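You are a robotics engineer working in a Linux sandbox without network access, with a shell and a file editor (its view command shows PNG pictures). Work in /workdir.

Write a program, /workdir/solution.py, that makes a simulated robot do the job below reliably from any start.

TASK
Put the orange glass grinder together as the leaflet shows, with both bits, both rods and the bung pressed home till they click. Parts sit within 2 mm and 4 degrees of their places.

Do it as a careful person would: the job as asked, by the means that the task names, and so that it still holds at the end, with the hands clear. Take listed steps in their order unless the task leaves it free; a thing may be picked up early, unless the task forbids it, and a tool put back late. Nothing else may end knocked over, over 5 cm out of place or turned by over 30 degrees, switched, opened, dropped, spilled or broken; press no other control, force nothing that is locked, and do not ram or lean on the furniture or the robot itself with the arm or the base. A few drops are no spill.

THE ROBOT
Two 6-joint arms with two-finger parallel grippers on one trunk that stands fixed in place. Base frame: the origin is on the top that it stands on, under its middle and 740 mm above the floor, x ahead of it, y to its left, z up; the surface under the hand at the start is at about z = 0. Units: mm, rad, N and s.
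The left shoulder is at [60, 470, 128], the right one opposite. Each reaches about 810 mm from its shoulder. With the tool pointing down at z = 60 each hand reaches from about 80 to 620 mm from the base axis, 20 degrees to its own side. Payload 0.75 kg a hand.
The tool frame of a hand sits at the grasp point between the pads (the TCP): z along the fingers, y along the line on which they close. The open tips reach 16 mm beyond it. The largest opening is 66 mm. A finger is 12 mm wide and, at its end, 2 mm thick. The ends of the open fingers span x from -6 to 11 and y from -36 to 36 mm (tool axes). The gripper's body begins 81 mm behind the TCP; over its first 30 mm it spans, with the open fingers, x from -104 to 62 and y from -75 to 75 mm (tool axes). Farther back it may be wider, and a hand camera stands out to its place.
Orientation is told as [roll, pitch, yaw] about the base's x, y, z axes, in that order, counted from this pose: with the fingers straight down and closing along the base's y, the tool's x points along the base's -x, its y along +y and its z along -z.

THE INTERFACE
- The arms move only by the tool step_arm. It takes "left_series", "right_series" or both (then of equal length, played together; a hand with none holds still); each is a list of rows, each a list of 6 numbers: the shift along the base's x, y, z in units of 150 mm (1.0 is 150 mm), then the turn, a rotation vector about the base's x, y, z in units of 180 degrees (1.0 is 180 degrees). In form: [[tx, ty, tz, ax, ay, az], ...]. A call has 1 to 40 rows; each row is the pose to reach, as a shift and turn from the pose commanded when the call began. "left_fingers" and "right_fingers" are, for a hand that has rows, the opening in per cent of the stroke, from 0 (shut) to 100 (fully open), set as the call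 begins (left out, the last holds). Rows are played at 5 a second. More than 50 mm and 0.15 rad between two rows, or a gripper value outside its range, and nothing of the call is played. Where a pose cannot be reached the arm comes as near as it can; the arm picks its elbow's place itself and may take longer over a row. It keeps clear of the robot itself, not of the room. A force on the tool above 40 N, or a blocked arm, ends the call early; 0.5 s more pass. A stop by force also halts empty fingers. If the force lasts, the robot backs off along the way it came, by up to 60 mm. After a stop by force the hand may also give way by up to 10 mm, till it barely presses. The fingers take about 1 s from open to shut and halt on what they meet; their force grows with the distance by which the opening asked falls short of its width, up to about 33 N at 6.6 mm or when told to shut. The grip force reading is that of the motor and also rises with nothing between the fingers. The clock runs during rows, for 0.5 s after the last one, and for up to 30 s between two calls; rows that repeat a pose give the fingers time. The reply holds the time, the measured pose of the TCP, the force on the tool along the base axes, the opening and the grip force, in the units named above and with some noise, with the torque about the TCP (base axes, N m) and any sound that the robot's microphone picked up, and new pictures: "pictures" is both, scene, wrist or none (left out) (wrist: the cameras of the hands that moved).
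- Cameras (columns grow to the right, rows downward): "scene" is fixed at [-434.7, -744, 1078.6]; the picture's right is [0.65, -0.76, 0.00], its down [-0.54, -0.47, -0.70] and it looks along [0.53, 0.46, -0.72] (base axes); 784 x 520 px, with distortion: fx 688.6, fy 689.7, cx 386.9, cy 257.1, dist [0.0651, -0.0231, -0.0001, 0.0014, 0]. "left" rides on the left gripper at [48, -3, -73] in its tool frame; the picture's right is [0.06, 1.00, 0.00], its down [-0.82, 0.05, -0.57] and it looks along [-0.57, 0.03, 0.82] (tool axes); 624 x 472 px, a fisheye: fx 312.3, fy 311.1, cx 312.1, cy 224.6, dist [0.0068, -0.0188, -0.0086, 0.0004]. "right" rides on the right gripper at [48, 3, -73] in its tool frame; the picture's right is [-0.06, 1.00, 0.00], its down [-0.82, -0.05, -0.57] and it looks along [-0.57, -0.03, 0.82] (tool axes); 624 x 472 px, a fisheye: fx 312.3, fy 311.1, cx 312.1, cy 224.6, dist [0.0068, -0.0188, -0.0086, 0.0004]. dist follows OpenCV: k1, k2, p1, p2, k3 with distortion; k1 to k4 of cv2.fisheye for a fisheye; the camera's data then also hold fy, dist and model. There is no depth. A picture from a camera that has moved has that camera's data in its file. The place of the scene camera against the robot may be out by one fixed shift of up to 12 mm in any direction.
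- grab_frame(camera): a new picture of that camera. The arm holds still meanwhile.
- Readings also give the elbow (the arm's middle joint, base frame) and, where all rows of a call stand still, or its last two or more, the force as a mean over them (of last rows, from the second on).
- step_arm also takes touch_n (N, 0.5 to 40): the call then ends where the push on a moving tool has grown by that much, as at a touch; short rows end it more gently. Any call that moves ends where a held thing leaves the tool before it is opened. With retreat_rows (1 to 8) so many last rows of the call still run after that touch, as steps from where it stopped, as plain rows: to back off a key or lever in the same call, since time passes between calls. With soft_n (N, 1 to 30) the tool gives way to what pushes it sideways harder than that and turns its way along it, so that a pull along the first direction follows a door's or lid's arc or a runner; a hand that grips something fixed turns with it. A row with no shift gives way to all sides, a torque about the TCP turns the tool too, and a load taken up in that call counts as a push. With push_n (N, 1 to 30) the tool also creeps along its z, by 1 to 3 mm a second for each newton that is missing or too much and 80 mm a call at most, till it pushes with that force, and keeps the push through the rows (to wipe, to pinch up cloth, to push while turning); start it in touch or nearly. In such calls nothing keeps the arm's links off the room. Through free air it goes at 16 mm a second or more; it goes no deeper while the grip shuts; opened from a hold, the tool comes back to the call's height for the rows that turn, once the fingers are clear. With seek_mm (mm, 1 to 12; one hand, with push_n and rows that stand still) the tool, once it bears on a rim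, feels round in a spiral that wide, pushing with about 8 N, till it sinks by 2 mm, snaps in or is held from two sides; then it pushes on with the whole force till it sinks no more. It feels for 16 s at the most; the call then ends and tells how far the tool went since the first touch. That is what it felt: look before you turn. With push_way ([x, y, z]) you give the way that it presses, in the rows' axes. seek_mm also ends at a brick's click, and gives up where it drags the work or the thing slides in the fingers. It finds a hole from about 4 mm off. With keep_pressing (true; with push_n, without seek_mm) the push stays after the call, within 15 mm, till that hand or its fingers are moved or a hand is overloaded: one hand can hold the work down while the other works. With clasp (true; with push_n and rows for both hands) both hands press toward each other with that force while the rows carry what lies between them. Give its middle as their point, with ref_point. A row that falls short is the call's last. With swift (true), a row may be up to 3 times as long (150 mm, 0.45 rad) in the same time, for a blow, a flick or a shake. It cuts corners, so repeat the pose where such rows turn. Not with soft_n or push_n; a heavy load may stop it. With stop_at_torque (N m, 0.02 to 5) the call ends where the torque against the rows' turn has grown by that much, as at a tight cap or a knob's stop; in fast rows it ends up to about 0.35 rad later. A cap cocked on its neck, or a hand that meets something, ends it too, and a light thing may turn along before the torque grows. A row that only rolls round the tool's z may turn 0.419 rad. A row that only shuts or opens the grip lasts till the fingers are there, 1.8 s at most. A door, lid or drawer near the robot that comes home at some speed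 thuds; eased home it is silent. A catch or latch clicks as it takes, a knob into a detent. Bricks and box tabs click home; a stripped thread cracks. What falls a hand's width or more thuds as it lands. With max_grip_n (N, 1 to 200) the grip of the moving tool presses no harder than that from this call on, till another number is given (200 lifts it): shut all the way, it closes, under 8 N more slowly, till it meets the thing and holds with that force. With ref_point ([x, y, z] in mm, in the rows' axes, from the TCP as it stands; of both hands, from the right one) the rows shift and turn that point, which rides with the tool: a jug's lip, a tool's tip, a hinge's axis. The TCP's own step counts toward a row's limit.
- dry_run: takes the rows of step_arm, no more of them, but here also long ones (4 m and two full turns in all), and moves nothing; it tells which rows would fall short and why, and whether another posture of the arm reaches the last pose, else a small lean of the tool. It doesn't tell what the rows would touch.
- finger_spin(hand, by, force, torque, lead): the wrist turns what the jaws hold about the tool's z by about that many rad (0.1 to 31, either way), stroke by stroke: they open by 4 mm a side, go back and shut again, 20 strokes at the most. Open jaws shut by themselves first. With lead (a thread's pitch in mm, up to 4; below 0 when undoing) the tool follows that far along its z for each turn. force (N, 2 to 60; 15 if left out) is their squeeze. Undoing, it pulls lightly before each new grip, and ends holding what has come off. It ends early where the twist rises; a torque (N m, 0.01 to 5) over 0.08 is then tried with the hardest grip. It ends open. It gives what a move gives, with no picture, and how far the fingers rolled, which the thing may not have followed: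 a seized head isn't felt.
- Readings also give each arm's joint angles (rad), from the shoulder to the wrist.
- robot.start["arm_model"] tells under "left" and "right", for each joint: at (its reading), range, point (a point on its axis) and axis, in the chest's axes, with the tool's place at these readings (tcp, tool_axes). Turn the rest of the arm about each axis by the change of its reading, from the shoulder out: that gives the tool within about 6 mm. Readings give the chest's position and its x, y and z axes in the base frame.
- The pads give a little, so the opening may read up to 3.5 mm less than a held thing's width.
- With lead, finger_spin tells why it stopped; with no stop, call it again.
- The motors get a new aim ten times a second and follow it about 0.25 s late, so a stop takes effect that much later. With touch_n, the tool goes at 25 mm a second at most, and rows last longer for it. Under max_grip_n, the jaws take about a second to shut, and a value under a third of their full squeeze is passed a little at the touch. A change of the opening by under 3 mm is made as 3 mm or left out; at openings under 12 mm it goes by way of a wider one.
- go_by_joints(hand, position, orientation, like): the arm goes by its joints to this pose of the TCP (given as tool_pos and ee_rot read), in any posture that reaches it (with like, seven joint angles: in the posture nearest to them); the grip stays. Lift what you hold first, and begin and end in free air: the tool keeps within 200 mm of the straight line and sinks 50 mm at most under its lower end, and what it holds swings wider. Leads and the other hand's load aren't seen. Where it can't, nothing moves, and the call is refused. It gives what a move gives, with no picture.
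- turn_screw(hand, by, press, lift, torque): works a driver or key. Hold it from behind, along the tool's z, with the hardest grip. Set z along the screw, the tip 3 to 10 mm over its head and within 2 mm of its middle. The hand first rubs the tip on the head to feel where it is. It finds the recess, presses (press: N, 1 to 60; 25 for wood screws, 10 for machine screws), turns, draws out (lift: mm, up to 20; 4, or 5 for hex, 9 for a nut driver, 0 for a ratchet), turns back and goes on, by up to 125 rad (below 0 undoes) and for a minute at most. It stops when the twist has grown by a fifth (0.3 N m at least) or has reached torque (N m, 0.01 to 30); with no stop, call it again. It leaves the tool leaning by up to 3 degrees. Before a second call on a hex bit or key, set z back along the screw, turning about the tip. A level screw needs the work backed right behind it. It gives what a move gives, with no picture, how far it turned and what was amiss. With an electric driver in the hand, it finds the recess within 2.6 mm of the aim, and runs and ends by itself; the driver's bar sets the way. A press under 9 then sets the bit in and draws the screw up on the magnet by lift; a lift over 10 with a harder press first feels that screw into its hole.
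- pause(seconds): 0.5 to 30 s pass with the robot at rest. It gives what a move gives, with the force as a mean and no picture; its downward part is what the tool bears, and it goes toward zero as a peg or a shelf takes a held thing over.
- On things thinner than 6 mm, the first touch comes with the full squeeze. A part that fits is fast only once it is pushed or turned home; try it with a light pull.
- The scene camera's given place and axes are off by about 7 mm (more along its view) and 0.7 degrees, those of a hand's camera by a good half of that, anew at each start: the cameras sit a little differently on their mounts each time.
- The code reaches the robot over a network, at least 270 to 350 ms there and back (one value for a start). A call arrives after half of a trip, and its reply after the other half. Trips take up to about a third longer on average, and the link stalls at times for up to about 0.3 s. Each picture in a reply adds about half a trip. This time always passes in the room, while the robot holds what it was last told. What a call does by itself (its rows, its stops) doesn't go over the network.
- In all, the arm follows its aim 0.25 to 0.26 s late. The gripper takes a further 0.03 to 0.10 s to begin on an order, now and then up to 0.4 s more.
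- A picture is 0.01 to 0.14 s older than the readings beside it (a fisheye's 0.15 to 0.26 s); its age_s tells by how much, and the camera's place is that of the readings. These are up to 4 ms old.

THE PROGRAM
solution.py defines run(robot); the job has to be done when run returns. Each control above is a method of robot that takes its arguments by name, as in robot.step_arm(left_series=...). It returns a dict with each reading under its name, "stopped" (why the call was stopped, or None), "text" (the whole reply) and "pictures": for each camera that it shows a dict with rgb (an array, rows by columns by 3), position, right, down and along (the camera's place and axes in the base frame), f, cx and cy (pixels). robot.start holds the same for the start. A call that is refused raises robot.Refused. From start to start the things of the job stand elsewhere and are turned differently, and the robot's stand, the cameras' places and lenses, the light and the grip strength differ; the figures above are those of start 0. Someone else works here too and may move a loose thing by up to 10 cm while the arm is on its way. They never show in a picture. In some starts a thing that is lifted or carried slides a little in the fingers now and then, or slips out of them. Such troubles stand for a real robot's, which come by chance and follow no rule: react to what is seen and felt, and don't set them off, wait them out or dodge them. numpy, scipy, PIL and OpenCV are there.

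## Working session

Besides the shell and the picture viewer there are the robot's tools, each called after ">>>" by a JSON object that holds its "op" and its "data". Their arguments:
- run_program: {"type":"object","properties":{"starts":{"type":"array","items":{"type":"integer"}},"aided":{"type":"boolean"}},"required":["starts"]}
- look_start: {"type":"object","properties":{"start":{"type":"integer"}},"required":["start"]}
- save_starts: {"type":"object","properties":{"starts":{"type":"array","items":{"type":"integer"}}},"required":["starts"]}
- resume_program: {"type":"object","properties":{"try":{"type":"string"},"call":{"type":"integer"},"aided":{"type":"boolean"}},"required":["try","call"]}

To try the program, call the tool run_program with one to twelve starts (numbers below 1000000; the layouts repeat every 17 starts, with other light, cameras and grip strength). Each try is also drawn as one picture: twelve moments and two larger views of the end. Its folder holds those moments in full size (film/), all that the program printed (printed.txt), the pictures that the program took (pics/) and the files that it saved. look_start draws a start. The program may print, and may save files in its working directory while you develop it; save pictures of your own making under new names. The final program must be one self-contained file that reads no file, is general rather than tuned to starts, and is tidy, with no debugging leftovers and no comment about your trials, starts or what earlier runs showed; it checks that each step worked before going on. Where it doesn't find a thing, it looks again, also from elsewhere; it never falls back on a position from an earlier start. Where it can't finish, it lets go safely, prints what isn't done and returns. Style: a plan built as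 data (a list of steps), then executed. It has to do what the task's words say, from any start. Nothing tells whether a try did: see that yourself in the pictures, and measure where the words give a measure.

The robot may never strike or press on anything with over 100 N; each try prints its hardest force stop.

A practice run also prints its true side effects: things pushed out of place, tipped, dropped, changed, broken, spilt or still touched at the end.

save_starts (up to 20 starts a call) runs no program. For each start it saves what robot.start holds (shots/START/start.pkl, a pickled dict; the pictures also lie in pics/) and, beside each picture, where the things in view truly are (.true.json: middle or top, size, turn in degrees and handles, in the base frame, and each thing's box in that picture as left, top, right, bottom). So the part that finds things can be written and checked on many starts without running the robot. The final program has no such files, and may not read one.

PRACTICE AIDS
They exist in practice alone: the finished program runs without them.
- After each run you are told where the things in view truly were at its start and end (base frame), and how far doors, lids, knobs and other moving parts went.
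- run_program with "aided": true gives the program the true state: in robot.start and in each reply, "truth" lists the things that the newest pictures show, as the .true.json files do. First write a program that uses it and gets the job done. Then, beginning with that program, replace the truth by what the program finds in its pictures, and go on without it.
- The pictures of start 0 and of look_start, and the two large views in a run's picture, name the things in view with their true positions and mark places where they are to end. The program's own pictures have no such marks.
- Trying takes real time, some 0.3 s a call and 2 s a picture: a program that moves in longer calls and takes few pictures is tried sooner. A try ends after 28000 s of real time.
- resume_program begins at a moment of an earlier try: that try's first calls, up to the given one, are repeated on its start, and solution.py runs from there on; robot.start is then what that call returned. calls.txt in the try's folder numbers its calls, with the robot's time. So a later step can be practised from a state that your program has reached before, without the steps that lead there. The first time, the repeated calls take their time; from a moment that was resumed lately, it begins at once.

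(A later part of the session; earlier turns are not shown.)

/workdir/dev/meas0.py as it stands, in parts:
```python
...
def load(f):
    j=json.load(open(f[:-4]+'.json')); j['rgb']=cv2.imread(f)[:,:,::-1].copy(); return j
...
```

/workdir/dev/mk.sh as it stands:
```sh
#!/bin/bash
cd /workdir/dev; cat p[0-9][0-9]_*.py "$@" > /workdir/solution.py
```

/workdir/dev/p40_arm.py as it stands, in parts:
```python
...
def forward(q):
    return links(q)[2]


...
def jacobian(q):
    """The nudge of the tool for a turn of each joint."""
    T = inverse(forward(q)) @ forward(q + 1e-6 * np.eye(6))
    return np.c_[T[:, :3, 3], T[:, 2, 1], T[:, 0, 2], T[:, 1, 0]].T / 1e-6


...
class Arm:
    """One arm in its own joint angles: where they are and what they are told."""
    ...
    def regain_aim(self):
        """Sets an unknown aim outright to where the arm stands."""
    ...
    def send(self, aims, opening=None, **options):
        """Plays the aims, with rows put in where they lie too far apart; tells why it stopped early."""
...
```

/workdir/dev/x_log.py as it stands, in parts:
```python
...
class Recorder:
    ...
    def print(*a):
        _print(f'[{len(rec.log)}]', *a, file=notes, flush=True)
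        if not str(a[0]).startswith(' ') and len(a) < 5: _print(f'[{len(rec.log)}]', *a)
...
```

```bash
cd /workdir/dev && cat > k3.py <<'EOF'
from core import *
import sys
a0,out=pickle.load(open(f'/workdir/runs/{sys.argv[1]}/k.pkl','rb'))
q0=out[0][1]; T=forward(q0); J=np.kron(np.eye(2),T[:3,:3])@jacobian(q0); print(q0); print(J.round(1)); Jm=J.copy(); Jm[:3]/=1000
np.set_printoptions(precision=1)
for d,q,F,M,s in out:
    print((d*1e3).round(0)[:5],'dq',((q-q0)*1e3).round(0),'dx',(J@(q-q0))[:3],'F',F,'M',np.round(M*10,0),'tau',-Jm.T@np.r_[F,M],s or '')
EOF
python3 k3.py 022_start9
```

```text
[-0.97  0.63 -0.48  0.17  1.15 -0.27]
[[ 455.9  -15.2 -133.   150.3  -97.9    0. ]
 [ 353.8   22.   192.1   98.5  166.     0. ]
 [   0.  -576.2 -351.    31.   -52.7    0. ]
 [   0.     0.8    0.8    0.6    0.8    0.3]
 [   0.     0.6    0.6   -0.8    0.5   -0.1]
 [   1.     0.     0.    -0.1    0.2   -0.9]]
[0. 0. 0. 0. 0.] dq [0. 0. 0. 0. 0. 0.] dx [0. 0. 0.] F [ 5.1 -7.8  2. ] M [2. 2. 0.] tau [ 0.4  1.1  2.6 -0.1  1.6  0. ] 
[7. 0. 0. 0. 0.] dq [ 0. -1.  2.  0. -2. -0.] dx [0.  0.1 0. ] F [ 3.  -7.8  0.4] M [3. 0. 0.] tau [ 1.4  0.2  1.8  0.2  1.3 -0.1] 
[13.  0.  0.  0.  0.] dq [ 1. -1.  1. -2. -1.  2.] dx [-0.   0.1 -0. ] F [ 0.3 -7.3 -2.5] M [ 2. -1. -0.] tau [ 2.5 -1.4  0.4  0.6  1.  -0.1] 
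[20.  0.  0.  0.  0.] dq [ 2. -1.  2. -7. -3.  3.] dx [-0.   0.1 -0.1] F [-6.4  0.2 -4.5] M [-1. -3. -1.] tau [ 2.9 -2.4 -2.2  0.9 -0.6 -0.1] 
[10.  0.  0.  0.  0.] dq [ 2. -1.  2. -7. -3.  3.] dx [-0.   0.1 -0.1] F [-3.3  1.3 -4.3] M [-2. -1. -0.] tau [ 1.1 -2.4 -2.   0.6 -0.6  0. ] 
[0. 0. 0. 0. 0.] dq [ 0. -1.  1. -1. -0.  1.] dx [0.  0.1 0.1] F [-0.4  0.2 -2.2] M [ 0. -1.  0.] tau [ 0.1 -1.3 -0.9  0.  -0.2 -0. ] 
[-7. -0. -0. -0. -0.] dq [-1. -1.  2.  2. -3. -2.] dx [0.  0.  0.1] F [ 7.  -7.4  2. ] M [2. 2. 1.] tau [-0.7  1.1  2.7 -0.3  1.7  0.1] 
[-13.  -0.  -0.  -0.  -0.] dq [-3. -1.  2.  9. -2. -5.] dx [0.  0.  0.2] F [ 7.4 -4.3  0.1] M [2. 2. 1.] tau [-1.9 -0.   1.6 -0.6  1.2  0. ] 
[-7. -0. -0. -0. -0.] dq [-3. -1.  2.  9. -2. -5.] dx [0.  0.  0.2] F [ 6.4 -6.9  0.7] M [3. 1. 1.] tau [-0.6  0.4  2.2 -0.4  1.5  0. ] 
[0. 0. 0. 0. 0.] dq [-1. -2.  4.  4. -4. -1.] dx [0.  0.  0.1] F [ 5.5 -8.4  2. ] M [3. 0. 0.] tau [ 0.4  1.1  2.8 -0.2  1.8 -0.1] 
[0. 8. 0. 0. 0.] dq [ 0. -1.  2. -0. -2.  2.] dx [0.  0.1 0.1] F [ 1.2 -1.9  0.8] M [ 2. -1.  0.] tau [ 0.1  0.5  0.7 -0.2  0.4 -0. ] 
[ 0. 16.  0.  0.  0.] dq [ 1. -2.  3. -3. -3.  4.] dx [-0.   0.1  0.1] F [-2.1  4.8  1.4] M [-1. -1.  0.] tau [-0.7  0.8 -0.6 -0.2 -0.8  0. ] 
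[ 0. 24.  0.  0.  0.] dq [ 1. -1.  2. -3. -3.  4.] dx [-0.  -0.   0.1] F [-7.1 11.3 -0.2] M [-2. -2.  0.] tau [-0.8 -0.2 -2.9 -0.1 -2.3  0. ] 
[ 0. 12.  0.  0.  0.] dq [ 0. -0.  0. -1. -0.  2.] dx [-0.  -0.   0.1] F [-5.2  6.8 -2.8] M [-3. -3.  0.] tau [-0.  -1.5 -2.6  0.1 -1.4  0. ] 
[0. 0. 0. 0. 0.] dq [ 0. -1.  1. -1. -1.  2.] dx [ 0.   0.1 -0. ] F [ 5.5 -8.1  0.8] M [2. 2. 0.] tau [ 0.3  0.4  2.3 -0.   1.6 -0. ] 
[-0. -8. -0. -0. -0.] dq [ 0. -1.  3. -0. -3.  2.] dx [ 0.   0.1 -0. ] F [ 2.5 -4.7 -2.8] M [2. 1. 1.] tau [ 0.5 -1.7  0.   0.2  0.6  0. ] 
[ -0. -16.  -0.  -0.  -0.] dq [ 0. -1.  3. -0. -3.  2.] dx [ 0.   0.1 -0. ] F [ 6.3 -8.5 -5.2] M [2. 1. 1.] tau [ 0.1 -3.   0.4  0.   1.5  0. ] 
[-0. -8. -0. -0. -0.] dq [ 0. -1.  3. -0. -3.  2.] dx [ 0.   0.1 -0. ] F [ 3.6 -4.7 -2.8] M [2. 1. 0.] tau [-0.  -1.7  0.2 -0.   0.8 -0. ] 
[0. 0. 0. 0. 0.] dq [ 0. -1.  3. -0. -3.  2.] dx [ 0.   0.1 -0. ] F [ 5.1 -7.8  1.3] M [3. 2. 1.] tau [ 0.4  0.6  2.3 -0.   1.5  0. ] 
[ 0.  0. 10.  0.  0.] dq [-0. -3.  6.  1. -6.  1.] dx [-0.1  0.1 -0. ] F [ 10.  -13.1   5.4] M [3. 2. 1.] tau [-0.   3.2  5.4 -0.3  3.1  0. ] 
[ 0.  0. 20.  0.  0.] dq [  0.  -5.   9.   1. -10.   2.] dx [-0.1  0.1  0.1] F [ 5.8 -7.7 -0.4] M [-1. -1.  1.] tau [ 0.   0.1  2.2 -0.1  1.9  0.1] 
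[ 0.  0. 30.  0.  0.] dq [ -0.  -5.  10.   1. -10.   2.] dx [-0.2  0.2  0.1] F [ 12.8 -17.4   4.6] M [2. 2. 1.] tau [ 0.2  3.   6.4 -0.3  4.1  0.1] 
[ 0.  0. 15.  0.  0.] dq [ 0. -5.  9. -0. -7.  3.] dx [-0.3  0.4  0.1] F [ 5.2 -6.2 -0.8] M [ 1. -1. -0.] tau [-0.2 -0.3  1.6 -0.2  1.5 -0. ] 
[0. 0. 0. 0. 0.] dq [ 0. -4.  7.  0. -5.  1.] dx [-0.3  0.4  0.1] F [-6.9  9.8 -9.6] M [-3. -3. -1.] tau [-0.3 -5.4 -5.8  0.2 -2.4 -0. ] 
[ -0.  -0. -10.  -0.  -0.] dq [ 0. -2.  4. -1. -2.  2.] dx [-0.3  0.4  0.1] F [-7.1 10.2 -8.5] M [-2. -2. -0.] tau [-0.3 -5.  -5.7  0.3 -2.6 -0. ] 
[ -0.  -0. -20.  -0.  -0.] dq [-0. -0. -0.  1.  3.  2.] dx [-0.2  0.4  0.2] F [-10.6  16.1 -13.3] M [-2. -3. -1.] tau [-0.8 -7.8 -8.8  0.3 -4.1 -0. ] 
[ -0.  -0. -10.  -0.  -0.] dq [-0. -1.  0.  1.  2.  1.] dx [-0.3  0.4  0.1] F [ 2.9 -4.6  2. ] M [4. 3. 1.] tau [ 0.2  0.8  1.5 -0.   0.7 -0. ] 
[0. 0. 0. 0. 0.] dq [-0. -0. -0.  1.  3.  2.] dx [-0.2  0.4  0.1] F [-1.4  2.4 -4.8] M [-1. -1. -0.] tau [-0.2 -2.7 -2.2  0.1 -0.6 -0. ] 
[ 0.  0.  0. 10.  0.] dq [-2.  0. -1.  6.  4.  1.] dx [-0.3  0.3  0.2] F [-2.6  2.3 -4.1] M [-2. -0. -0.] tau [ 0.4 -2.3 -2.1  0.4 -0.7  0. ] 
[ 0.  0.  0. 20.  0.] dq [-2.  0. -1.  6.  4.  2.] dx [-0.3  0.3  0.3] F [-2.1  0.9 -3. ] M [-2.  0.  0.] tau [ 0.6 -1.7 -1.4  0.4 -0.4  0.1] 
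[ 0.  0.  0. 30.  0.] dq [-5. -0. -0. 14.  3.  2.] dx [-0.3  0.2  0.5] F [-6.9  7.9 -7. ] M [-3.  0. -0.] tau [ 0.4 -4.  -4.6  0.7 -2.1  0.1] 
[ 0.  0.  0. 15.  0.] dq [-5.  0. -1. 15.  4. -0.] dx [-0.3  0.2  0.4] F [-4.6  3.8 -5.7] M [-2. -2. -1.] tau [ 0.9 -3.1 -3.   0.4 -1.1 -0.1] 
[0. 0. 0. 0. 0.] dq [-1.  0. -1.  3.  4. -2.] dx [-0.2  0.4  0.2] F [-2.9  3.5 -3.4] M [-1. -3. -0.] tau [ 0.1 -1.9 -2.  -0.  -0.8 -0.1] 
[ -0.  -0.  -0. -10.  -0.] dq [-0.  1. -4.  1.  7.  0.] dx [-0.2  0.4  0.2] F [-0.2  2.1 -3.2] M [ 1. -2. -0.] tau [-0.6 -1.8 -1.5 -0.3 -0.5 -0.1] 
[ -0.  -0.  -0. -20.  -0.] dq [  4.   1.  -4. -11.   6.   4.] dx [ 0.   0.6 -0. ] F [ 0.3  1.9 -3.1] M [ 1. -3. -0.] tau [-0.8 -1.7 -1.3 -0.4 -0.4 -0.1] 
[ -0.  -0.  -0. -10.  -0.] dq [  4.   1.  -4. -11.   6.   4.] dx [ 0.   0.6 -0. ] F [-0.4  1.5 -3.3] M [-0. -0. -0.] tau [-0.3 -1.9 -1.4  0.  -0.4 -0. ] 
[0. 0. 0. 0. 0.] dq [ 1.  1. -3. -3.  6.  1.] dx [0.  0.5 0.2] F [-1.6  0.7 -4.8] M [-1. -1. -0.] tau [ 0.5 -2.6 -1.9  0.3 -0.3  0. ] 
[ 0.  0.  0.  0. 10.] dq [ 1.  1. -4. -2.  6. -0.] dx [0.  0.5 0.2] F [ 1.1 -0.4 -4.6] M [-2. -2.  0.] tau [-0.4 -2.3 -1.1 -0.   0.2  0. ] 
[ 0.  0.  0.  0. 20.] dq [ 1.  1. -4. -2.  6. -0.] dx [0.  0.5 0.2] F [ 3.6 -5.5 -5.9] M [-3. -3. -0.] tau [ 0.3 -2.8 -0.2  0.1  1.3  0. ] 
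[ 0.  0.  0.  0. 30.] dq [ 1.  1. -5. -3. 15.  1.] dx [-0.8  1.5  0.2] F [ 4.9 -5.9 -5.4] M [-4. -3. -0.] tau [-0.1 -2.4  0.4 -0.   1.7  0. ] 
[ 0.  0.  0.  0. 15.] dq [ 1.  1. -4. -3. 15.  1.] dx [-1.   1.8  0.2] F [-1.9  4.5 -6.4] M [-3. -2. -0.] tau [-0.7 -3.5 -3.  -0.  -0.9  0. ] 
[0. 0. 0. 0. 0.] dq [ 1.  1. -4. -3. 15.  1.] dx [-1.   1.8  0.2] F [-1.4  1.7  0.1] M [ 2.  2. -0.] tau [ 0.  -0.3 -0.8  0.1 -0.7 -0. ] 
[ -0.  -0.  -0.  -0. -10.] dq [ 1.  1. -5. -3. 16.  1.] dx [-1.   1.7  0.2] F [-4.6  5.1 -0.1] M [2. 2. 0.] tau [ 0.3 -0.5 -1.9  0.2 -1.6 -0. ] 
[ -0.  -0.  -0.  -0. -20.] dq [ 0.  1. -4.  0.  8.  1.] dx [-0.1  0.7  0.3] F [-5.8  7.7  1.3] M [4. 2. 0.] tau [-0.1  0.  -2.3 -0.  -2.2 -0.1] 
[ -0.  -0.  -0.  -0. -10.] dq [ 1.  0. -2. -2.  5.  2.] dx [-0.1  0.7  0.2] F [ 2.1 -3.5  6.9] M [4. 3. 1.] tau [ 0.2  3.5  2.8 -0.2  0.6  0. ] 
[0. 0. 0. 0. 0.] dq [ 1.  0. -2. -0.  6.  1.] dx [-0.1  0.7  0.3] F [-5.8  9.2 -5.2] M [-2. -2. -1.] tau [-0.6 -3.  -4.   0.1 -2.  -0. ] 
```

```bash
cd /workdir/dev && cat > k4.py <<'EOF'
from core import *
import sys
L=pickle.load(open(f'/workdir/runs/021_start9/log.pkl','rb'))
for i in (400,403,406,526):
    n,k,r=L['log'][i-1]; print(i,{a:b for a,b in k.items() if 'series' not in a},'\n',r['text'][:900],'\n')
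print(L['start']['arm_model']['left'].keys())
EOF
python3 k4.py
```

```text
400 {'push_n': 15, 'push_way': [0, 0, -1], 'soft_n': 3} 
 clock: 746.2
left_tool_pos: [417.8, -104.7, 106.3]
left_ee_rot: [0.122, -0.775, -1.595]
left_force: [-12.3, 19.4, 12.3]
left_mean force: [-1.86, 4.89, 11.57]
left_moment: [-0.28, 0.19, 0.1]
left_grip_width: 8.6
left_finger_force: 29.7
left_joint angles: [0.913, 0.789, 0.0, 0.948, 0.52, 0.763, -0.894]
left_elbow: [215.9, 268.2, 296.8]
right_tool_pos: [287.6, -469.8, 323.8]
right_ee_rot: [0.004, -0.01, 0.004]
right_force: [0.7, 0.7, 0.2]
right_mean force: [0.75, 0.05, 0.32]
right_moment: [0.01, 0.03, 0.02]
right_grip_width: 29.0
right_finger_force: 0.0
right_joint angles: [-0.002, -0.391, 0.0, 1.637, 0.003, 1.883, -0.005]
right_elbow: [0.9, -469.9, 427.9]
left joints allow a turn about the tool's z of: [2.094, -3.84]
chest position: [-0.0, 0.2, 127.9]
chest axes: [[1.0, 0.0, 0.0002], [0.0, 1.0, -0.0001], [-0.0002, 0.0001, 1.0]] 

403 {'push_n': 22, 'push_way': [0, 0, -1], 'soft_n': 3} 
 clock: 751.8
left_tool_pos: [416.7, -106.2, 104.3]
left_ee_rot: [0.131, -0.808, -1.595]
left_force: [-9.1, 12.5, 17.5]
left_mean force: [-4.13, 8.11, 14.68]
left_moment: [-0.35, 0.23, 0.13]
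left_grip_width: 8.6
left_finger_force: 30.1
left_joint angles: [0.913, 0.775, 0.0, 0.995, 0.572, 0.705, -0.941]
left_elbow: [214.1, 269.8, 300.9]
right_tool_pos: [287.6, -469.7, 323.9]
right_ee_rot: [0.004, -0.012, 0.004]
right_force: [-0.4, 0.0, 0.0]
right_mean force: [0.65, -0.05, 0.22]
right_moment: [-0.03, 0.03, -0.01]
right_grip_width: 29.0
right_finger_force: 0.2
right_joint angles: [-0.002, -0.391, 0.0, 1.637, 0.003, 1.883, -0.005]
right_elbow: [0.9, -469.9, 427.9]
left joints allow a turn about the tool's z of: [2.094, -4.014]
chest position: [-0.0, 0.2, 127.9]
chest axes: [[1.0, 0.0, 0.0003], [0.0, 1.0, -0.0001], [-0.0003, 0.0001, 1.0]] 

406 {'push_n': 29, 'push_way': [0, 0, -1], 'soft_n': 3} 
 clock: 757.6
left_tool_pos: [416.7, -111.2, 97.8]
left_ee_rot: [0.124, -0.848, -1.588]
left_force: [-0.6, 4.0, 26.6]
left_mean force: [-4.32, 8.27, 16.34]
left_moment: [0.44, 0.7, -0.31]
left_grip_width: 8.3
left_finger_force: 30.4
left_joint angles: [0.911, 0.789, 0.0, 1.012, 0.646, 0.661, -1.0]
left_elbow: [215.9, 269.2, 297.1]
right_tool_pos: [287.5, -469.7, 324.0]
right_ee_rot: [0.004, -0.012, 0.004]
right_force: [0.9, -0.2, 0.9]
right_mean force: [0.47, -0.18, 0.09]
right_moment: [0.03, 0.01, 0.0]
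right_grip_width: 29.0
right_finger_force: 0.0
right_joint angles: [-0.002, -0.391, 0.0, 1.637, 0.003, 1.883, -0.005]
right_elbow: [0.9, -469.9, 427.9]
left joints allow a turn about the tool's z of: [1.92, -4.014]
chest position: [-0.0, 0.2, 127.9]
chest axes: [[1.0, 0.0, 0.0003], [0.0, 1.0, -0.0001], [-0.0003, 0.0001, 1.0]] 

526 {'push_n': 15, 'push_way': [0, 0, -1], 'seek_mm': 3} 
 clock: 979.5
left_tool_pos: [414.3, 14.0, 101.2]
left_ee_rot: [0.098, -0.305, -0.759]
left_force: [1.3, -3.1, 1.5]
left_mean force: [4.75, -6.45, 8.11]
left_moment: [0.05, 0.07, 0.04]
left_grip_width: 8.6
left_finger_force: 29.4
left_joint angles: [0.963, 0.632, 0.0, 1.086, -0.171, 1.15, 0.267]
left_elbow: [188.0, 284.9, 335.0]
right_tool_pos: [286.8, -471.2, 323.4]
right_ee_rot: [-0.004, -0.014, 0.002]
right_force: [0.9, -0.2, -0.2]
right_mean force: [0.61, 0.04, 0.24]
right_moment: [-0.01, 0.02, 0.0]
right_grip_width: 24.8
right_finger_force: 0.1
right_joint angles: [-0.002, -0.396, 0.0, 1.644, -0.003, 1.88, -0.005]
right_elbow: [-1.1, -470.0, 428.0]
left joints allow a turn about the tool's z of: [3.316, -2.793]
the left tool went since the first touch: [-0.4, 0.3, -13.3]
chest position: [-0.0, 0.2, 127.9]
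chest axes: [[1.0, 0.0, 0.0], [0.0, 1.0, 0.0], [0.0, 0.0, 1.0]]
heard: snap
sto 

dict_keys(['at', 'range', 'point', 'axis', 'slides', 'tcp', 'tool_axes'])
```

```bash
cd /workdir/dev && cat > x_k.py <<'EOF'

import pickle
def run(robot):
    arm = Arm(robot, "left")
    arm.regain_aim()
    a0, out = arm.aim.copy(), []
    def go(d):
        arm.send(np.array([a0 + d] * 4))
        out.append((d, arm.joints.copy(), np.array(arm.reply.get('left_mean force', arm.force)), np.array(arm.reply['left_moment']), arm.reply['stopped']))
    go(np.zeros(6))
    T = forward(arm.joints); J = np.kron(np.eye(2), T[:3, :3]) @ jacobian(arm.joints)
    tau = -J[2] / 1000
    for K in ((150, 200, 200, 40, 60, 40), (150, 200, 130, 20, 30, 40), (150, 200, 300, 80, 120, 40)):
        for f in np.arange(3, 46, 3):
            go(f * tau / np.array(K))
            if not arm.aim_known or abs(arm.force).max() > 30: break
        if not arm.aim_known:
            print('lost aim'); arm.regain_aim(); a0 = arm.aim.copy()
        go(f / 2 * tau / np.array(K)); go(np.zeros(6))
    pickle.dump((a0, out), open('k.pkl', 'wb'))
EOF
./mk.sh x_k.py; grep -n "CLICK" ../runs/020_start5/notes.txt; grep -n "CLICK" ../runs/020_start8/notes.txt
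```

```text
27:[237]    felt [2.2 1.3 4. ] [-0.1  2.   0.7] seen [2.  1.5 3.8] CLICK
46:[336]    felt [1.5 1.2 5.2] [-4.3 -9.  28.7] seen [1.5 0.8 5.2] CLICK
57:[379]    felt [0.4 1.4 0.8] [1.5 2.2 0.8] seen [0.3 1.4 0.8] CLICK
79:[474]    felt [ 6.3 -2.   3.1] [-1.6  5.4 23.8] seen [ 6.4 -2.   3.1] CLICK
91:[522]    felt [0.2 1.4 2.3] [-6.9 13.7 19.8] seen [0.2 1.5 2.5] CLICK
25:[276]    felt [2.8 0.  2.1] [ 4.1 -4.1  5.1] seen [2.6 0.  2.1] CLICK
58:[464]    felt [1.  1.2 2.6] [-5.8  7.1 -2.3] seen [0.8 1.2 2.6] CLICK
67:[514]    felt [0.4 1.1 2.6] [ 2.6 -5.6  4.2] seen [0.4 1.1 2.6] CLICK
81:[568]    felt [ 3.9 -0.7  1. ] [-7.1 11.1 15.8] seen [ 2.5 -1.6  0.7] CLICK
95:[626]    felt [2.3 1.3 0.9] [-6.8 12.3 32.6] seen [1.6 1.3 0.7] CLICK
```

>>> {"op": "resume_program", "data": {"try": "021_start9", "call": 527, "aided": true}}

```text
start 9: the program ran to its end; ended at 1040 s after 37 calls; force stops 1, the hardest at 40 N; side effects: gr rod0 is still touched; picture: runs/023_start9/film.png
truly, at the start (base frame, mm): grinder motor base middle [343.0, -50.0, 63.0], turned -83.0 degrees; grinder water pan middle [229.0, 180.0, 13.0], turned -39.0 degrees; grinder work grid middle [281.0, -254.0, 12.0], turned -76.0 degrees; wick sponge middle [472.0, -182.0, 23.0], turned 41.0 degrees; splash shield middle [432.0, 352.0, 69.0], turned -92.0 degrees; large grinding bit middle [226.0, -361.0, 11.0], turned -9.0 degrees; small grinding bit middle [119.0, -243.0, 15.0], turned -85.0 degrees; filler bung middle [368.0, 389.0, 10.0], turned -51.0 degrees; shield rod middle [428.0, 232.0, 42.0], turned -92.0 degrees; shield rod middle [426.0, 182.0, 42.0], turned -92.0 degrees; draining stand middle [429.0, 272.0, 16.0], turned -92.0 degrees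; grinder leaflet middle [654.0, -215.0, 133.0], turned -90.0 degrees
truly, at the end (base frame, mm): grinder motor base middle [343.0, -50.0, 63.0], turned -83.0 degrees; grinder water pan middle [328.0, -52.0, 85.0], turned -82.0 degrees; grinder work grid middle [327.0, -52.0, 103.0], turned -82.0 degrees; wick sponge middle [364.0, -47.0, 99.0], turned 98.0 degrees; splash shield middle [432.0, 353.0, 69.0], turned -92.0 degrees; large grinding bit middle [348.0, -49.0, 105.0], turned 29.0 degrees; small grinding bit middle [348.0, -50.0, 131.0], turned -103.0 degrees; filler bung middle [292.0, -93.0, 101.0], turned -141.0 degrees; shield rod middle [413.0, 19.0, 96.0], turned -129.0 degrees; shield rod middle [427.0, -100.0, 96.0], turned 49.0 degrees; draining stand middle [428.0, 273.0, 16.0], turned -92.0 degrees; grinder leaflet middle [654.0, -215.0, 133.0], turned -90.0 degrees
lost aim
```

```bash
cd /workdir/dev && python3 k3.py 023_start9
```

```text
[-0.97  0.63 -0.48  0.17  1.15 -0.27]
[[ 455.9  -15.2 -133.   150.3  -97.9    0. ]
 [ 353.8   22.   192.1   98.5  166.     0. ]
 [   0.  -576.2 -351.    31.   -52.7    0. ]
 [   0.     0.8    0.8    0.6    0.8    0.3]
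 [   0.     0.6    0.6   -0.8    0.5   -0.1]
 [   1.     0.     0.    -0.1    0.2   -0.9]]
[0. 0. 0. 0. 0.] dq [0. 0. 0. 0. 0. 0.] dx [0. 0. 0.] F [ 5.1 -8.   2.2] M [2. 2. 0.] tau [ 0.4  1.3  2.7 -0.1  1.7  0. ] 
[-0.  9.  5. -2.  3.] dq [ 0. -1.  2.  0. -2. -0.] dx [0.  0.1 0. ] F [ 4.  -5.8  3. ] M [2. 1. 1.] tau [ 0.1  1.7  2.5 -0.1  1.3  0. ] 
[-0. 17. 11. -5.  5.] dq [ 0. -1.  2.  0. -2. -0.] dx [0.  0.1 0.1] F [ 5.  -6.5  4.2] M [-1.  0.  0.] tau [-0.1  2.7  3.4 -0.2  1.8  0.1] 
[-0. 26. 16. -7.  8.] dq [ 2. -1.  2. -5. -2.  3.] dx [-0.   0.1 -0. ] F [ 5.9 -7.8  8.8] M [ 1. -1.  0.] tau [ 0.   5.3  5.3 -0.5  2.3  0. ] 
[-0. 35. 21. -9. 11.] dq [ 1. -3.  5. -4. -5.  1.] dx [-0.1  0.1 -0. ] F [ 5.4 -6.  11.4] M [-4. -2. -1.] tau [-0.3  7.2  6.3 -0.5  2.6  0. ] 
[ -0.  43.  26. -12.  13.] dq [ 3. -4.  7. -8. -7.  3.] dx [-0.1  0.2 -0.1] F [ 4.4 -5.  13.5] M [-3. -3. -0.] tau [-0.2  8.4  6.7 -0.7  2.4  0. ] 
[ -0.  52.  32. -14.  16.] dq [ 1. -3.  8. -5. -6. -2.] dx [-0.6  0.5 -0.9] F [ 7.7 -9.3 17.6] M [-3. -1.  0.] tau [-0.3 10.8  9.3 -0.7  3.5  0.1] 
[ -0.  61.  37. -16.  18.] dq [ 2. -3.  7. -7. -5.  1.] dx [-0.7  0.6 -1.1] F [ 12.3 -16.   24.8] M [2. 1. 1.] tau [-0.1 14.6 13.2 -1.   4.9  0.1] 
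[ -0.  69.  42. -19.  21.] dq [ 2. -5. 12. -9. -9.  2.] dx [-0.8  0.6 -1.2] F [ 12.7 -15.8  25.5] M [1. 1. 1.] tau [-0.3 15.1 13.5 -1.1  5.1  0.1] 
[ -0.  78.  47. -21.  24.] dq [  3.  -5.  12. -11. -10.   1.] dx [-0.8  0.7 -1.2] F [ 11.4 -14.   28.3] M [-1. -1.  0.] tau [-0.3 16.9 14.3 -1.2  5.   0. ] 
[ -0.  86.  53. -23.  26.] dq [  3.  -6.  14. -12. -11.   2.] dx [-0.9  0.8 -1.3] F [ 12.9 -16.   31.9] M [-0.  0.  0.] tau [-0.2 18.9 16.  -1.3  5.6  0.1] 
[ -0.  43.  26. -12.  13.] dq [  3.  -3.   9. -10.  -6.   1.] dx [-0.8  0.7 -1.3] F [ 2.8 -2.7 12.2] M [-4. -2.  0.] tau [-0.3  7.6  5.6 -0.5  1.8  0.1] 
[0. 0. 0. 0. 0.] dq [ 0. -2.  7. -2. -4.  1.] dx [-0.7  0.6 -1.2] F [-1.8  3.  -5.8] M [-2. -1. -0.] tau [-0.2 -3.2 -2.6  0.2 -0.8  0. ] 
[-0.  9.  8. -5.  5.] dq [ 0. -2.  8. -3. -4.  3.] dx [-0.8  0.6 -1.2] F [ 5.5 -6.8  1.8] M [1. 2. 1.] tau [-0.2  1.1  2.5 -0.1  1.6  0.1] 
[-0. 17. 16. -9. 11.] dq [ 1. -3.  8. -5. -5.  2.] dx [-0.8  0.6 -1.2] F [ 1.9 -0.4  0.3] M [-2. -4. -1.] tau [-0.6  0.7  0.9 -0.4  0.7 -0.1] 
[ -0.  26.  24. -14.  16.] dq [ 1. -3.  8. -5. -5.  2.] dx [-0.8  0.7 -1.2] F [ 12.7 -15.7  11.3] M [3. 1. 0.] tau [-0.2  6.8  8.4 -0.8  4.2 -0.1] 
[ -0.  35.  32. -19.  21.] dq [ 2. -3.  9. -7. -5.  3.] dx [-0.8  0.7 -1.2] F [  9.  -10.2   9.1] M [-2. -3. -0.] tau [-0.4  5.9  6.7 -0.7  3.4 -0. ] 
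[ -0.  43.  41. -23.  26.] dq [ 2. -4. 10. -7. -6.  3.] dx [-0.9  0.8 -1.2] F [ 17.5 -22.2  17.5] M [-4. -4. -0.] tau [-0.1 11.4 13.3 -1.1  6.9  0. ] 
[ -0.  52.  49. -28.  32.] dq [  4.  -4.  10. -13.  -5.   2.] dx [-0.7  1.3 -1.3] F [ 20.2 -24.6  20.8] M [ 0. -1.  1.] tau [-0.6 12.9 14.8 -1.4  7.2  0.1] 
[ -0.  61.  57. -33.  37.] dq [  5.  -6.  15. -13.  -9.   2.] dx [-0.8  1.5 -1.4] F [ 21.9 -24.1  23.9] M [-0. -1. -0.] tau [-1.5 14.7 16.  -1.7  7.5 -0. ] stopped in row 3 (left hand): the force on the tool passed its limit at 40 N (the readings are from after the stop); the commanded pose is now the measured one
[ -0.  30.  28. -16.  18.] dq [  7.  -7.  15. -20.  -9.   6.] dx [-0.9  1.6 -1.5] F [ 10.8 -13.3  10.2] M [ 1. -2.  0.] tau [-0.3  6.4  7.6 -0.9  3.8 -0. ] 
[0. 0. 0. 0. 0.] dq [  4.  -6.  15. -12. -10.   4.] dx [-0.8  1.5 -1.4] F [-0.6  0.9 -3.3] M [-1. -1. -1.] tau [-0.  -1.8 -1.3  0.1 -0.2 -0. ] 
[-0.  9.  4. -1.  1.] dq [  4.  -7.  15. -12. -10.   5.] dx [-0.9  1.5 -1.4] F [ 3.4 -5.3  4.2] M [4. 2. 0.] tau [ 0.3  2.2  2.5 -0.1  1.  -0. ] 
[-0. 17.  7. -2.  3.] dq [  5.  -7.  16. -13. -10.   7.] dx [-0.9  1.5 -1.4] F [ 1.9 -3.3  4.7] M [ 3. -1.  0.] tau [ 0.2  2.7  2.4 -0.3  0.8 -0. ] 
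[-0. 26. 11. -3.  4.] dq [  4.  -8.  18. -13. -13.   2.] dx [-0.9  1.5 -1.4] F [ 5.7 -8.6 12.3] M [4. 3. 1.] tau [ 0.3  6.9  6.2 -0.3  2.1  0. ] 
[-0. 35. 14. -5.  5.] dq [  5.  -9.  19. -15. -14.   7.] dx [-0.9  1.5 -1.4] F [ 3.4 -5.7 12.6] M [4. 0. 1.] tau [ 0.3  7.1  5.6 -0.5  1.6  0. ] 
[-0. 43. 18. -6.  7.] dq [  5.  -9.  19. -15. -14.   7.] dx [-0.9  1.5 -1.3] F [-0.1  0.6 11.4] M [-2. -1. -1.] tau [-0.1  6.8  4.1 -0.3  0.8 -0. ] 
[-0. 52. 21. -7.  8.] dq [  4.  -8.  18. -12. -13.   1.] dx [-1.   1.5 -1.3] F [ 1.4 -0.8 16.4] M [-0.  1. -0.] tau [-0.3  9.5  6.1 -0.5  1.1  0. ] 
[-0. 61. 25. -8.  9.] dq [  5.  -8.  18. -15. -13.   7.] dx [-1.   1.5 -1.3] F [ 0.6 -0.4 19.6] M [ 0. -2.  0.] tau [-0.2 11.4  7.1 -0.8  1.2  0. ] 
[-0. 69. 28. -9. 11.] dq [  4.  -9.  19. -12. -13.   5.] dx [-1.   1.5 -1.3] F [ 5.6 -7.3 26.9] M [2. 3. 0.] tau [ 0.  15.4 11.3 -0.8  2.9  0. ] 
[ -0.  78.  32. -10.  12.] dq [  5.  -9.  19. -14. -14.   4.] dx [-1.   1.5 -1.3] F [ 2.3 -2.2 26.7] M [-0. -1. -0.] tau [-0.3 15.6 10.2 -1.   2.1 -0. ] 
[ -0.  86.  35. -12.  13.] dq [  5.  -9.  19. -14. -13.   3.] dx [-1.   1.5 -1.3] F [-0.5  2.9 26.7] M [-4. -3. -0.] tau [-0.7 15.8  9.2 -1.1  1.4  0. ] 
[ -0.  95.  39. -13.  14.] dq [  5.  -9.  19. -14. -14.   3.] dx [-1.   1.6 -1.3] F [ 3.5 -3.6 33.8] M [ 0. -0.  0.] tau [-0.4 19.6 13.  -1.2  2.7  0. ] 
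[-0. 48. 19. -6.  7.] dq [  5.  -7.  16. -15. -11.   5.] dx [-0.9  1.5 -1.4] F [-2.2  4.2 13.4] M [-3. -2.  0.] tau [-0.5  8.   4.  -0.5  0.2  0.1] 
[0. 0. 0. 0. 0.] dq [  5.  -5.  13. -14.  -7.   7.] dx [-0.9  1.5 -1.4] F [-1.9  2.8 -4.1] M [-1. -1.  0.] tau [-0.1 -2.3 -2.1  0.1 -0.8  0. ] 
```

```bash
cd /workdir/runs && p(){ echo "=== $1"; awk -v a=$2 -v b=$3 '{n=substr($1,2)+0; if(n>=a&&n<=b) print}' $1/notes.txt | cut -c1-150; }; p 021_start14 205 480; p 020_start8 277 400; p 020_start7 585 740
```

```text
=== 021_start14
[206] sponge right 0.36 tilt 30 at [ 0.  0. 36.] False
[212]    close right [18.58  1.7  -0.39  0.07]
[220]    grasp [0.3  0.01 0.39]
[230]    close sponge [13.32  1.23  1.15  0.33]
[237]    rim 22 [0.4  2.14 0.64]
[243]    felt [ 1.1 23.1  0.8] [0.6 5.4 0.7] seen [ 1.5 22.9  1. ] 
[243]    stir 4
[246]    felt [ 2.  17.   2.3] [ 2.6 13.4 11. ] seen [ 1.4 22.2  2.3] 
[246]    stir 6
[249]    felt [ 3.2 16.7  3.5] [1.  7.3 6.4] seen [ 2.4 28.5  4.2] 
[249]    stir 9
[252]    felt [ 3.7 21.   5. ] [0.4 7.9 7.1] seen [ 6.6 25.5 18.3] 
[252] sponge: it went askew
[262]    close sponge [18.31  0.4  -0.32  0.5 ]
[273] sponge left -0.03 tilt -22 at [ 0.  0. 36.] False
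[279]    close left [15.5   1.21  1.61  0.37]
[287]    grasp [0.14 0.67 0.36]
[297]    close sponge [10.34  1.8   0.87  0.48]
[308]    rim 22 [ 0.35 -0.02  0.19]
[314]    felt [ 1.6 20.   1. ] [ 3.2 -4.8 10.3] seen [ 2.8 21.9  3.2] 
[314]    stir 4
[317]       only ['base', 'grid']
[317]    felt [ 5.8 18.6  4.3] [ 2.2 -6.   7.1] seen [ 4.5 18.8  4.4] 
[317]    stir 6
[320]       only ['base', 'grid']
[320]    felt [ 7.4 13.4  5.8] [-1.2  3.   1. ] seen [ 7.3 13.4  5.9] 
[320] sponge: it went askew
[331]    close sponge [14.35  1.3   0.06  0.21]
[343]    rim 22 [0.44 0.88 0.28]
[351]    felt [0.9 6.1 0.5] [ 1.  -3.5 10.2] seen [0.6 6.2 0.7] 
[351]    stir 4
[354]    felt [2.1 6.4 1.9] [-2.6  6.1  5.1] seen [1.4 6.3 1.8] 
[354]    stir 6
[357]       only ['base', 'grid']
[357]    felt [2.  6.6 2.7] [-2.6  7.8  0.8] seen [1.8 6.8 2.6] 
[357]    stir 9
[360]       only ['base', 'grid']
[360]    felt [3.2 7.  4. ] [-2.   6.4  2.2] seen [2.9 7.4 3.9] 
[360] sponge: it didn't go in
[369]    close sponge [19.26  1.2   2.23  0.36]
[378] sponge left 0.25 tilt 7 at [ 0.  0. 36.] False
[384]    close left [20.63  0.76  1.05  0.51]
[394]    grasp [ 0.3  -1.72  0.23]
[405]    close sponge [17.89  1.43 -1.27  0.34]
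[416]    rim 22 [0.14 0.26 0.24]
[429]    felt [ 0.5 -3.4  0.6] [ 1.3 -1.1  9.1] seen [ 6.7 -1.7 12.1] 
[429] sponge: it went askew
[441]    close sponge [17.34  1.03  2.12  0.7 ]
[450]    rim 22 [0.32 0.79 0.91]
[462]    felt [ 0.9 -2.2  2. ] [  8.9 -11.6  10.6] seen [0.7 3.6 1.5] 
[462]    stir 4
[465]    felt [2.  3.6 2.6] [ 2.3 -4.8  6. ] seen [1.1 3.7 2.4] 
[465]    stir 6
[468]    felt [1.8 4.1 3.3] [-7.4 12.5 -3.4] seen [1.9 1.1 2.6] 
[471]    after True [1.24 1.17 1.87]
[473] large bit left -0.1 tilt -22 at [ 0.  0. 13.] False
[479]    close left [15.99  1.22  0.82  0.15]
=== 020_start8
[281] sponge right 0.18 tilt -22 at [ 0.  0. 36.] False
[287]    close right [19.75  1.61  0.12  0.11]
[301]    grasp [ 0.52 -1.46  0.5 ]
[312]    close sponge [19.76  1.41  1.04  0.39]
[326]    rim 22 [0.28 3.07 0.99]
[337]    felt [0.5 0.6 1.6] [ 8.  15.6  6. ] seen [0.9 9.7 1.3] 
[337]    stir 4
[340]       only ['stand', 'base', 'grid']
[340]    felt [2.5 6.6 2.8] [4.6 9.9 8.7] seen [2.3 6.5 2.9] 
[340]    stir 6
[343]       only ['stand', 'base', 'grid']
[343]    felt [4.7 3.5 4.6] [ 4.1 10.4 12.8] seen [3.6 3.6 4.8] 
[343]    stir 9
[346]       only ['stand', 'base', 'grid']
[346]    felt [5.  4.1 6.4] [ 2.8  7.1 14. ] seen [4.4 4.2 6.4] 
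[346] sponge: it didn't go in
[355]    close sponge [21.24  0.9  -1.91  0.14]
[368] sponge left -0.12 tilt -15 at [ 0.  0. 36.] False
[374]    close left [21.22  1.67  0.92  0.22]
[384]    grasp [ 0.4  -0.5   0.36]
[394]    close sponge [15.6   0.16  2.18  0.31]
=== 020_start7
[588]    close left [33.22  0.8  -0.34  0.25]
[598]    grasp [ 0.59 -0.4   0.36]
[608]    close shield [13.53  0.85  1.42  0.14]
[619]    rim 51 [0.39 2.26 0.59]
[631]    felt [0.7 7.7 1.5] [ 10.8 -11.3   5.3] seen [0.3 7.2 1.5] 
[631]    stir 4
[634]    felt [5.  7.1 3.4] [ 0.8 -2.   5.5] seen [0.9 6.6 2.1] 
[634]    stir 6
[637]    felt [3.9 5.  2.6] [  8.6 -10.   10.7] seen [0.4 6.1 1.6] 
[637]    stir 9
[640]    felt [3.  4.9 2.2] [-0.1  0.8  3.4] seen [0.4 6.5 1.6] 
[640] shield: it didn't go in
[652]    close shield [14.66  0.92 -0.4   0.16]
[669]    rim 51 [0.1  2.85 0.72]
[684]    felt [2.6 8.6 2.5] [ 10.4 -12.9   8.4] seen [0.4 6.4 2. ] 
[684]    stir 4
[687]    felt [4.6 6.9 3.4] [ 0.8 -2.7  5. ] seen [0.7 5.9 1.5] 
[687]    stir 6
[690]    felt [3.6 5.3 2.2] [-0.3 -0.5  5.2] seen [0.4 5.6 1.1] 
[690]    stir 9
[693]    felt [2.5 5.1 1.8] [-4.2  4.2  1.7] seen [0.8 5.1 1.3] 
[693] shield: it didn't go in
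[704]    close shield [14.34  1.36 -1.06  0.31]
[717]    rim 51 [0.49 2.49 0.31]
[732]    felt [2.4 6.2 1.3] [ 5.8 -4.6 13.1] seen [0.7 4.7 0.2] 
[735]    after True [0.67 5.46 0.25]
[737]    after True [2.92 3.87 2.81]
[739]    after True [1.14 2.92 1.73]
[740] the grinder is put together
```

```bash
cd /workdir/runs && for d in 019_* 020_* 021_*; do echo "== $d"; awk '/^\[[0-9]+\] (pan|grid|sponge|shield) (left|right)/{on=1; printf "\n%s %s tilt%s:",$2,$3,$6} /^\[[0-9]+\] (bung|large|small|first|second)/{on=0} on&&/felt/{sub(/.*seen /,""); printf " seen%s",$0} on&&/stir/{printf " stir"} on&&/after/{sub(/.*after /,""); printf " after %s",$0}' $d/notes.txt | tr -s ' '; echo; done
```

```text
== 019_start15

pan left tilt0: seen[0.5 0.2 0.3] after True [0.42 0.3 0.53]
grid right tilt0: seen[ 5.3 -2.5 3.3] seen[0.6 1.7 0.3] after True [0.69 0.04 0.71]
sponge right tilt-7: seen[ 1.3 -0.5 0.5] after True [0.47 0.77 0.37]
shield left tilt-45:
shield right tilt-15: seen[3.6 0.8 2. ] after True [2.07 2.07 2.77] after True [1.15 0.19 1.14]
== 019_start2

pan left tilt-7: seen[ 1. -0.3 0.5] after True [ 0.7 -0.17 0.6 ]
grid right tilt0:
grid right tilt0: seen[1. 0. 0.4] after True [1. 0.24 0.44]
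sponge right tilt0: seen[1.2 0.6 2.6] after True [1.28 0.27 1.63]
shield left tilt-22: seen[1.2 2.2 1.4] after True [0.97 2.11 2.89] after True [0.24 0.88 0.47]
== 019_start6

pan left tilt-15:
pan right tilt-30:
pan right tilt-30: seen[0.5 0.5 0.4] after True [ 1.06 -0.05 0.87]
grid right tilt0:
grid right tilt0: seen[0.8 1.3 7.2] after True [1.14 2.4 7. ] after True [2.48 2.4 1.54] after True [2.71 2.59 2.21]
grid right tilt0: seen[ 2.9 10.6 1.7] stir seen[1.2 9.3 1.3] stir seen[1.2 9.4 1.1] stir seen[1.1 9.2 1.1] seen[ 1.5 -2.9 1.7] after True [3.27 8.4 8.92] after True [4.44 7.66 4.66] after True [4.55 8.36 5.03]
grid right tilt0: seen[1.3 4.1 4.8] stir seen[3.8 2.6 4.6] stir seen[5.3 1.7 3.9] seen[1.2 4. 1.2] stir seen[2.9 0.6 2.1] after True [2.92 0.87 2.1 ] after True [3.44 3.83 2.96] after True [2.87 5.92 6.56]
grid right tilt7: seen[0.5 5.5 1.4] stir seen[2.4 1.8 1.7] after True [1.91 2.48 0.5 ] after True [0.74 3.53 0.82] after True [1.34 3.44 0.73]
grid left tilt-15: seen[1.3 4.9 2. ] stir seen[1.4 2.2 0.8] after True [0.86 3.39 0.47] after True [0.93 0.55 2.36]
sponge right tilt0: seen[ 2.4 -1.3 1.2] after True [ 0.43 -0.01 0.51]
shield left tilt-30: seen[2.1 0.4 1.4] after True [1.62 2.04 1.05] after True [0.5 0.51 0.73]
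== 020_start0

pan left tilt-15: seen[ 2. 25.1 1.6] stir seen[0.3 2.8 0.8] after True [0.89 1.11 0.41]
grid right tilt0: seen[1. 1.9 0.9] after True [0.66 1.66 0.64]
sponge right tilt0: seen[ 0.4 -0.7 0.5] after True [0.64 0.06 0.58]
shield left tilt-45: seen[ 0.6 47.4 0.5] stir seen[1. 1. 0.9] after True [1.12 3.05 0.08] after True [0.42 1.87 1.64]
== 020_start1

pan left tilt0:
pan left tilt15: seen[0.5 0.5 0.1] after True [0.67 0.98 0.27]
grid right tilt0: seen[1.1 0.6 0.1] after True [1.33 0.56 0.07]
sponge right tilt0: seen[ 0.5 -0.4 0.1] after True [0.62 0.62 0.37]
shield left tilt0:
shield right tilt-30: seen[ 1.3 52.9 1.7] stir seen[ 1.6 30.7 2.5] stir seen[ 4.8 14.9 3.5] stir seen[1.4 0.8 2. ] after True [0.87 1.57 1.4 ]
== 020_start3

pan left tilt0: seen[0.8 1.1 0.4] after True [0.81 0.36 0.17]
grid right tilt0: seen[0.8 1. 0.2] after True [0.9 0.98 0.18]
sponge right tilt-7: seen[0.9 0.3 0.1] after True [0.68 0.82 0.37]
shield left tilt-45:
shield right tilt-7: seen[2. 1.1 1.5] after True [1.2 3.19 0.62] after True [0.89 0.12 0.96]
== 020_start4

pan left tilt7: seen[0.7 0.7 0.4] after True [0.78 0.69 0.35]
grid right tilt0: seen[0.7 2. 0.5] after True [0.61 0.82 0.07]
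sponge right tilt-7: seen[1.4 0.1 1.8] after True [ 0.82 -0.03 1.18]
shield left tilt38: seen[0.3 6.9 0.8] stir seen[0.5 2.9 1.2] after True [0.33 5.57 1.7 ] after True [0.72 2.71 2.36]
== 020_start5

pan left tilt-7: seen[0.9 7.4 2.5] stir seen[0.9 1.2 0.5] after True [0.96 0.79 0.36]
grid right tilt0: seen[0.3 1.3 0.6] after True [0.17 0.93 0.5 ]
sponge right tilt0: seen[ 0.3 -1. 0.2] after True [0.16 0.19 0.36]
shield left tilt-22: seen[0.6 0.8 0.4] after True [1.74 2.33 0.81] after True [1.25 0.46 0.27]
== 020_start7

pan left tilt22: seen[0.7 0.3 0.5] after True [0.67 0.6 0.43]
grid right tilt0:
grid right tilt0: seen[0.4 0.4 0.2] after True [0.28 0.82 0.31]
sponge right tilt-7: seen[ 0.5 -0.1 0.3] after True [0.74 0.35 0.59]
shield left tilt38: seen[0.3 7.2 1.5] stir seen[0.9 6.6 2.1] stir seen[0.4 6.1 1.6] stir seen[0.4 6.5 1.6] seen[0.4 6.4 2. ] stir seen[0.7 5.9 1.5] stir seen[0.4 5.6 1.1] stir seen[0.8 5.1 1.3] seen[0.7 4.7 0.2] after True [0.67 5.46 0.25] after True [2.92 3.87 2.81] after True [1.14 2.92 1.73]
== 020_start8

pan left tilt7: seen[0.3 0.9 0.3] after True [0.39 0.61 0.13]
grid right tilt15: seen[0.7 2.2 0.6] after True [0.57 1.07 0.33]
sponge right tilt-22: seen[0.9 9.7 1.3] stir seen[2.3 6.5 2.9] stir seen[3.6 3.6 4.8] stir seen[4.4 4.2 6.4] 
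sponge left tilt-15: seen[1.2 0.9 2.4] after True [ 1.62 -0.09 1.23]
shield left tilt-22: seen[ 0.7 53.6 1.8] stir seen[ 1.3 21.6 2.6] stir seen[4.4 2.6 2.5] after True [3.4 2.04 1.88] after True [1.2 0.99 0.71]
== 021_start10

pan left tilt-7: seen[0.8 1.3 0.3] after True [0.89 0.73 0.15]
grid right tilt0: seen[1.2 1.5 0.6] after True [1.06 0.79 0.17]
sponge right tilt45:
sponge right tilt-7: seen[0.5 0.3 0.6] after True [0.15 0.5 0.17]
shield left tilt-22: seen[1.5 1.9 1.6] after True [1.55 4.77 3.13] after True [0.09 0.72 0.44]
== 021_start11

pan left tilt0: seen[0.3 0.8 0.2] after True [0.33 0.48 0.16]
grid right tilt-15:
grid right tilt15: seen[0.5 1. 0.3] after True [1. 1.18 0.39]
sponge left tilt-22: seen[ 0.2 -0. 1.1] after True [0.66 0.23 0.81]
shield left tilt-22: seen[0.4 0.5 1.2] after True [1.08 1.19 0.71]
== 021_start12

pan left tilt7:
pan left tilt-7: seen[0.7 1.3 0.5] after True [0.74 1.42 0.38]
grid right tilt0: seen[0.8 0.3 0.3] after True [0.61 0.82 0.39]
sponge right tilt22: seen[ 1.3 -0. 1.8] after True [1.54 0.26 1.91]
shield left tilt-15: seen[2.2 1.2 0.7] after True [0.8 5.12 2.29] after True [1.59 3.57 2.01] after True [0.97 0.57 0.58]
== 021_start13

pan left tilt0: seen[1. 0.5 0.5] after True [0.95 1.01 0.47]
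grid right tilt0: seen[1.1 1.3 0.4] after True [1.25 0.78 0.18]
sponge right tilt-15: seen[1.3 0.2 1.7] after True [1.08 0.7 1.15]
== 021_start14

pan left tilt0: seen[0.9 0.6 0.1] after True [0.81 0.61 0.23]
grid right tilt0:
grid right tilt0: seen[1. 0.9 0.1] after True [0.75 1.06 0.29]
sponge right tilt30: seen[ 1.5 22.9 1. ] stir seen[ 1.4 22.2 2.3] stir seen[ 2.4 28.5 4.2] stir seen[ 6.6 25.5 18.3] 
sponge left tilt-22: seen[ 2.8 21.9 3.2] stir seen[ 4.5 18.8 4.4] stir seen[ 7.3 13.4 5.9] seen[0.6 6.2 0.7] stir seen[1.4 6.3 1.8] stir seen[1.8 6.8 2.6] stir seen[2.9 7.4 3.9] 
sponge left tilt7: seen[ 6.7 -1.7 12.1] seen[0.7 3.6 1.5] stir seen[1.1 3.7 2.4] stir seen[1.9 1.1 2.6] after True [1.24 1.17 1.87]
shield left tilt-22: seen[1. 2.2 1.5] after True [1.31 5.55 3.12] after True [0.64 2.03 1.26]
== 021_start16

pan left tilt-7: seen[1. 8.4 2.5] stir seen[0.9 1.5 0.6] after True [0.7 0.73 0.11]
grid right tilt0:
grid right tilt0: seen[0.9 1.5 0.5] after True [1.15 0.92 0.38]
sponge right tilt30: seen[1.2 0.2 0.7] after True [1.08 0.74 0.88]
== 021_start9

pan left tilt-15: seen[0.9 2.6 0.4] after True [1.01 0.95 0.22]
grid right tilt0: seen[1.1 1.7 0.5] after True [1.08 1.65 0.47]
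sponge right tilt-7: seen[ 0.4 -0. 0.4] after True [0.68 0.61 0.76]
shield left tilt-45: seen[0.7 7.9 2.1] stir seen[2.2 4.1 1.9] after True [2.12 3.94 1.87] after True [3.06 3.99 3.85] after True [0.51 0.85 0.69]
```

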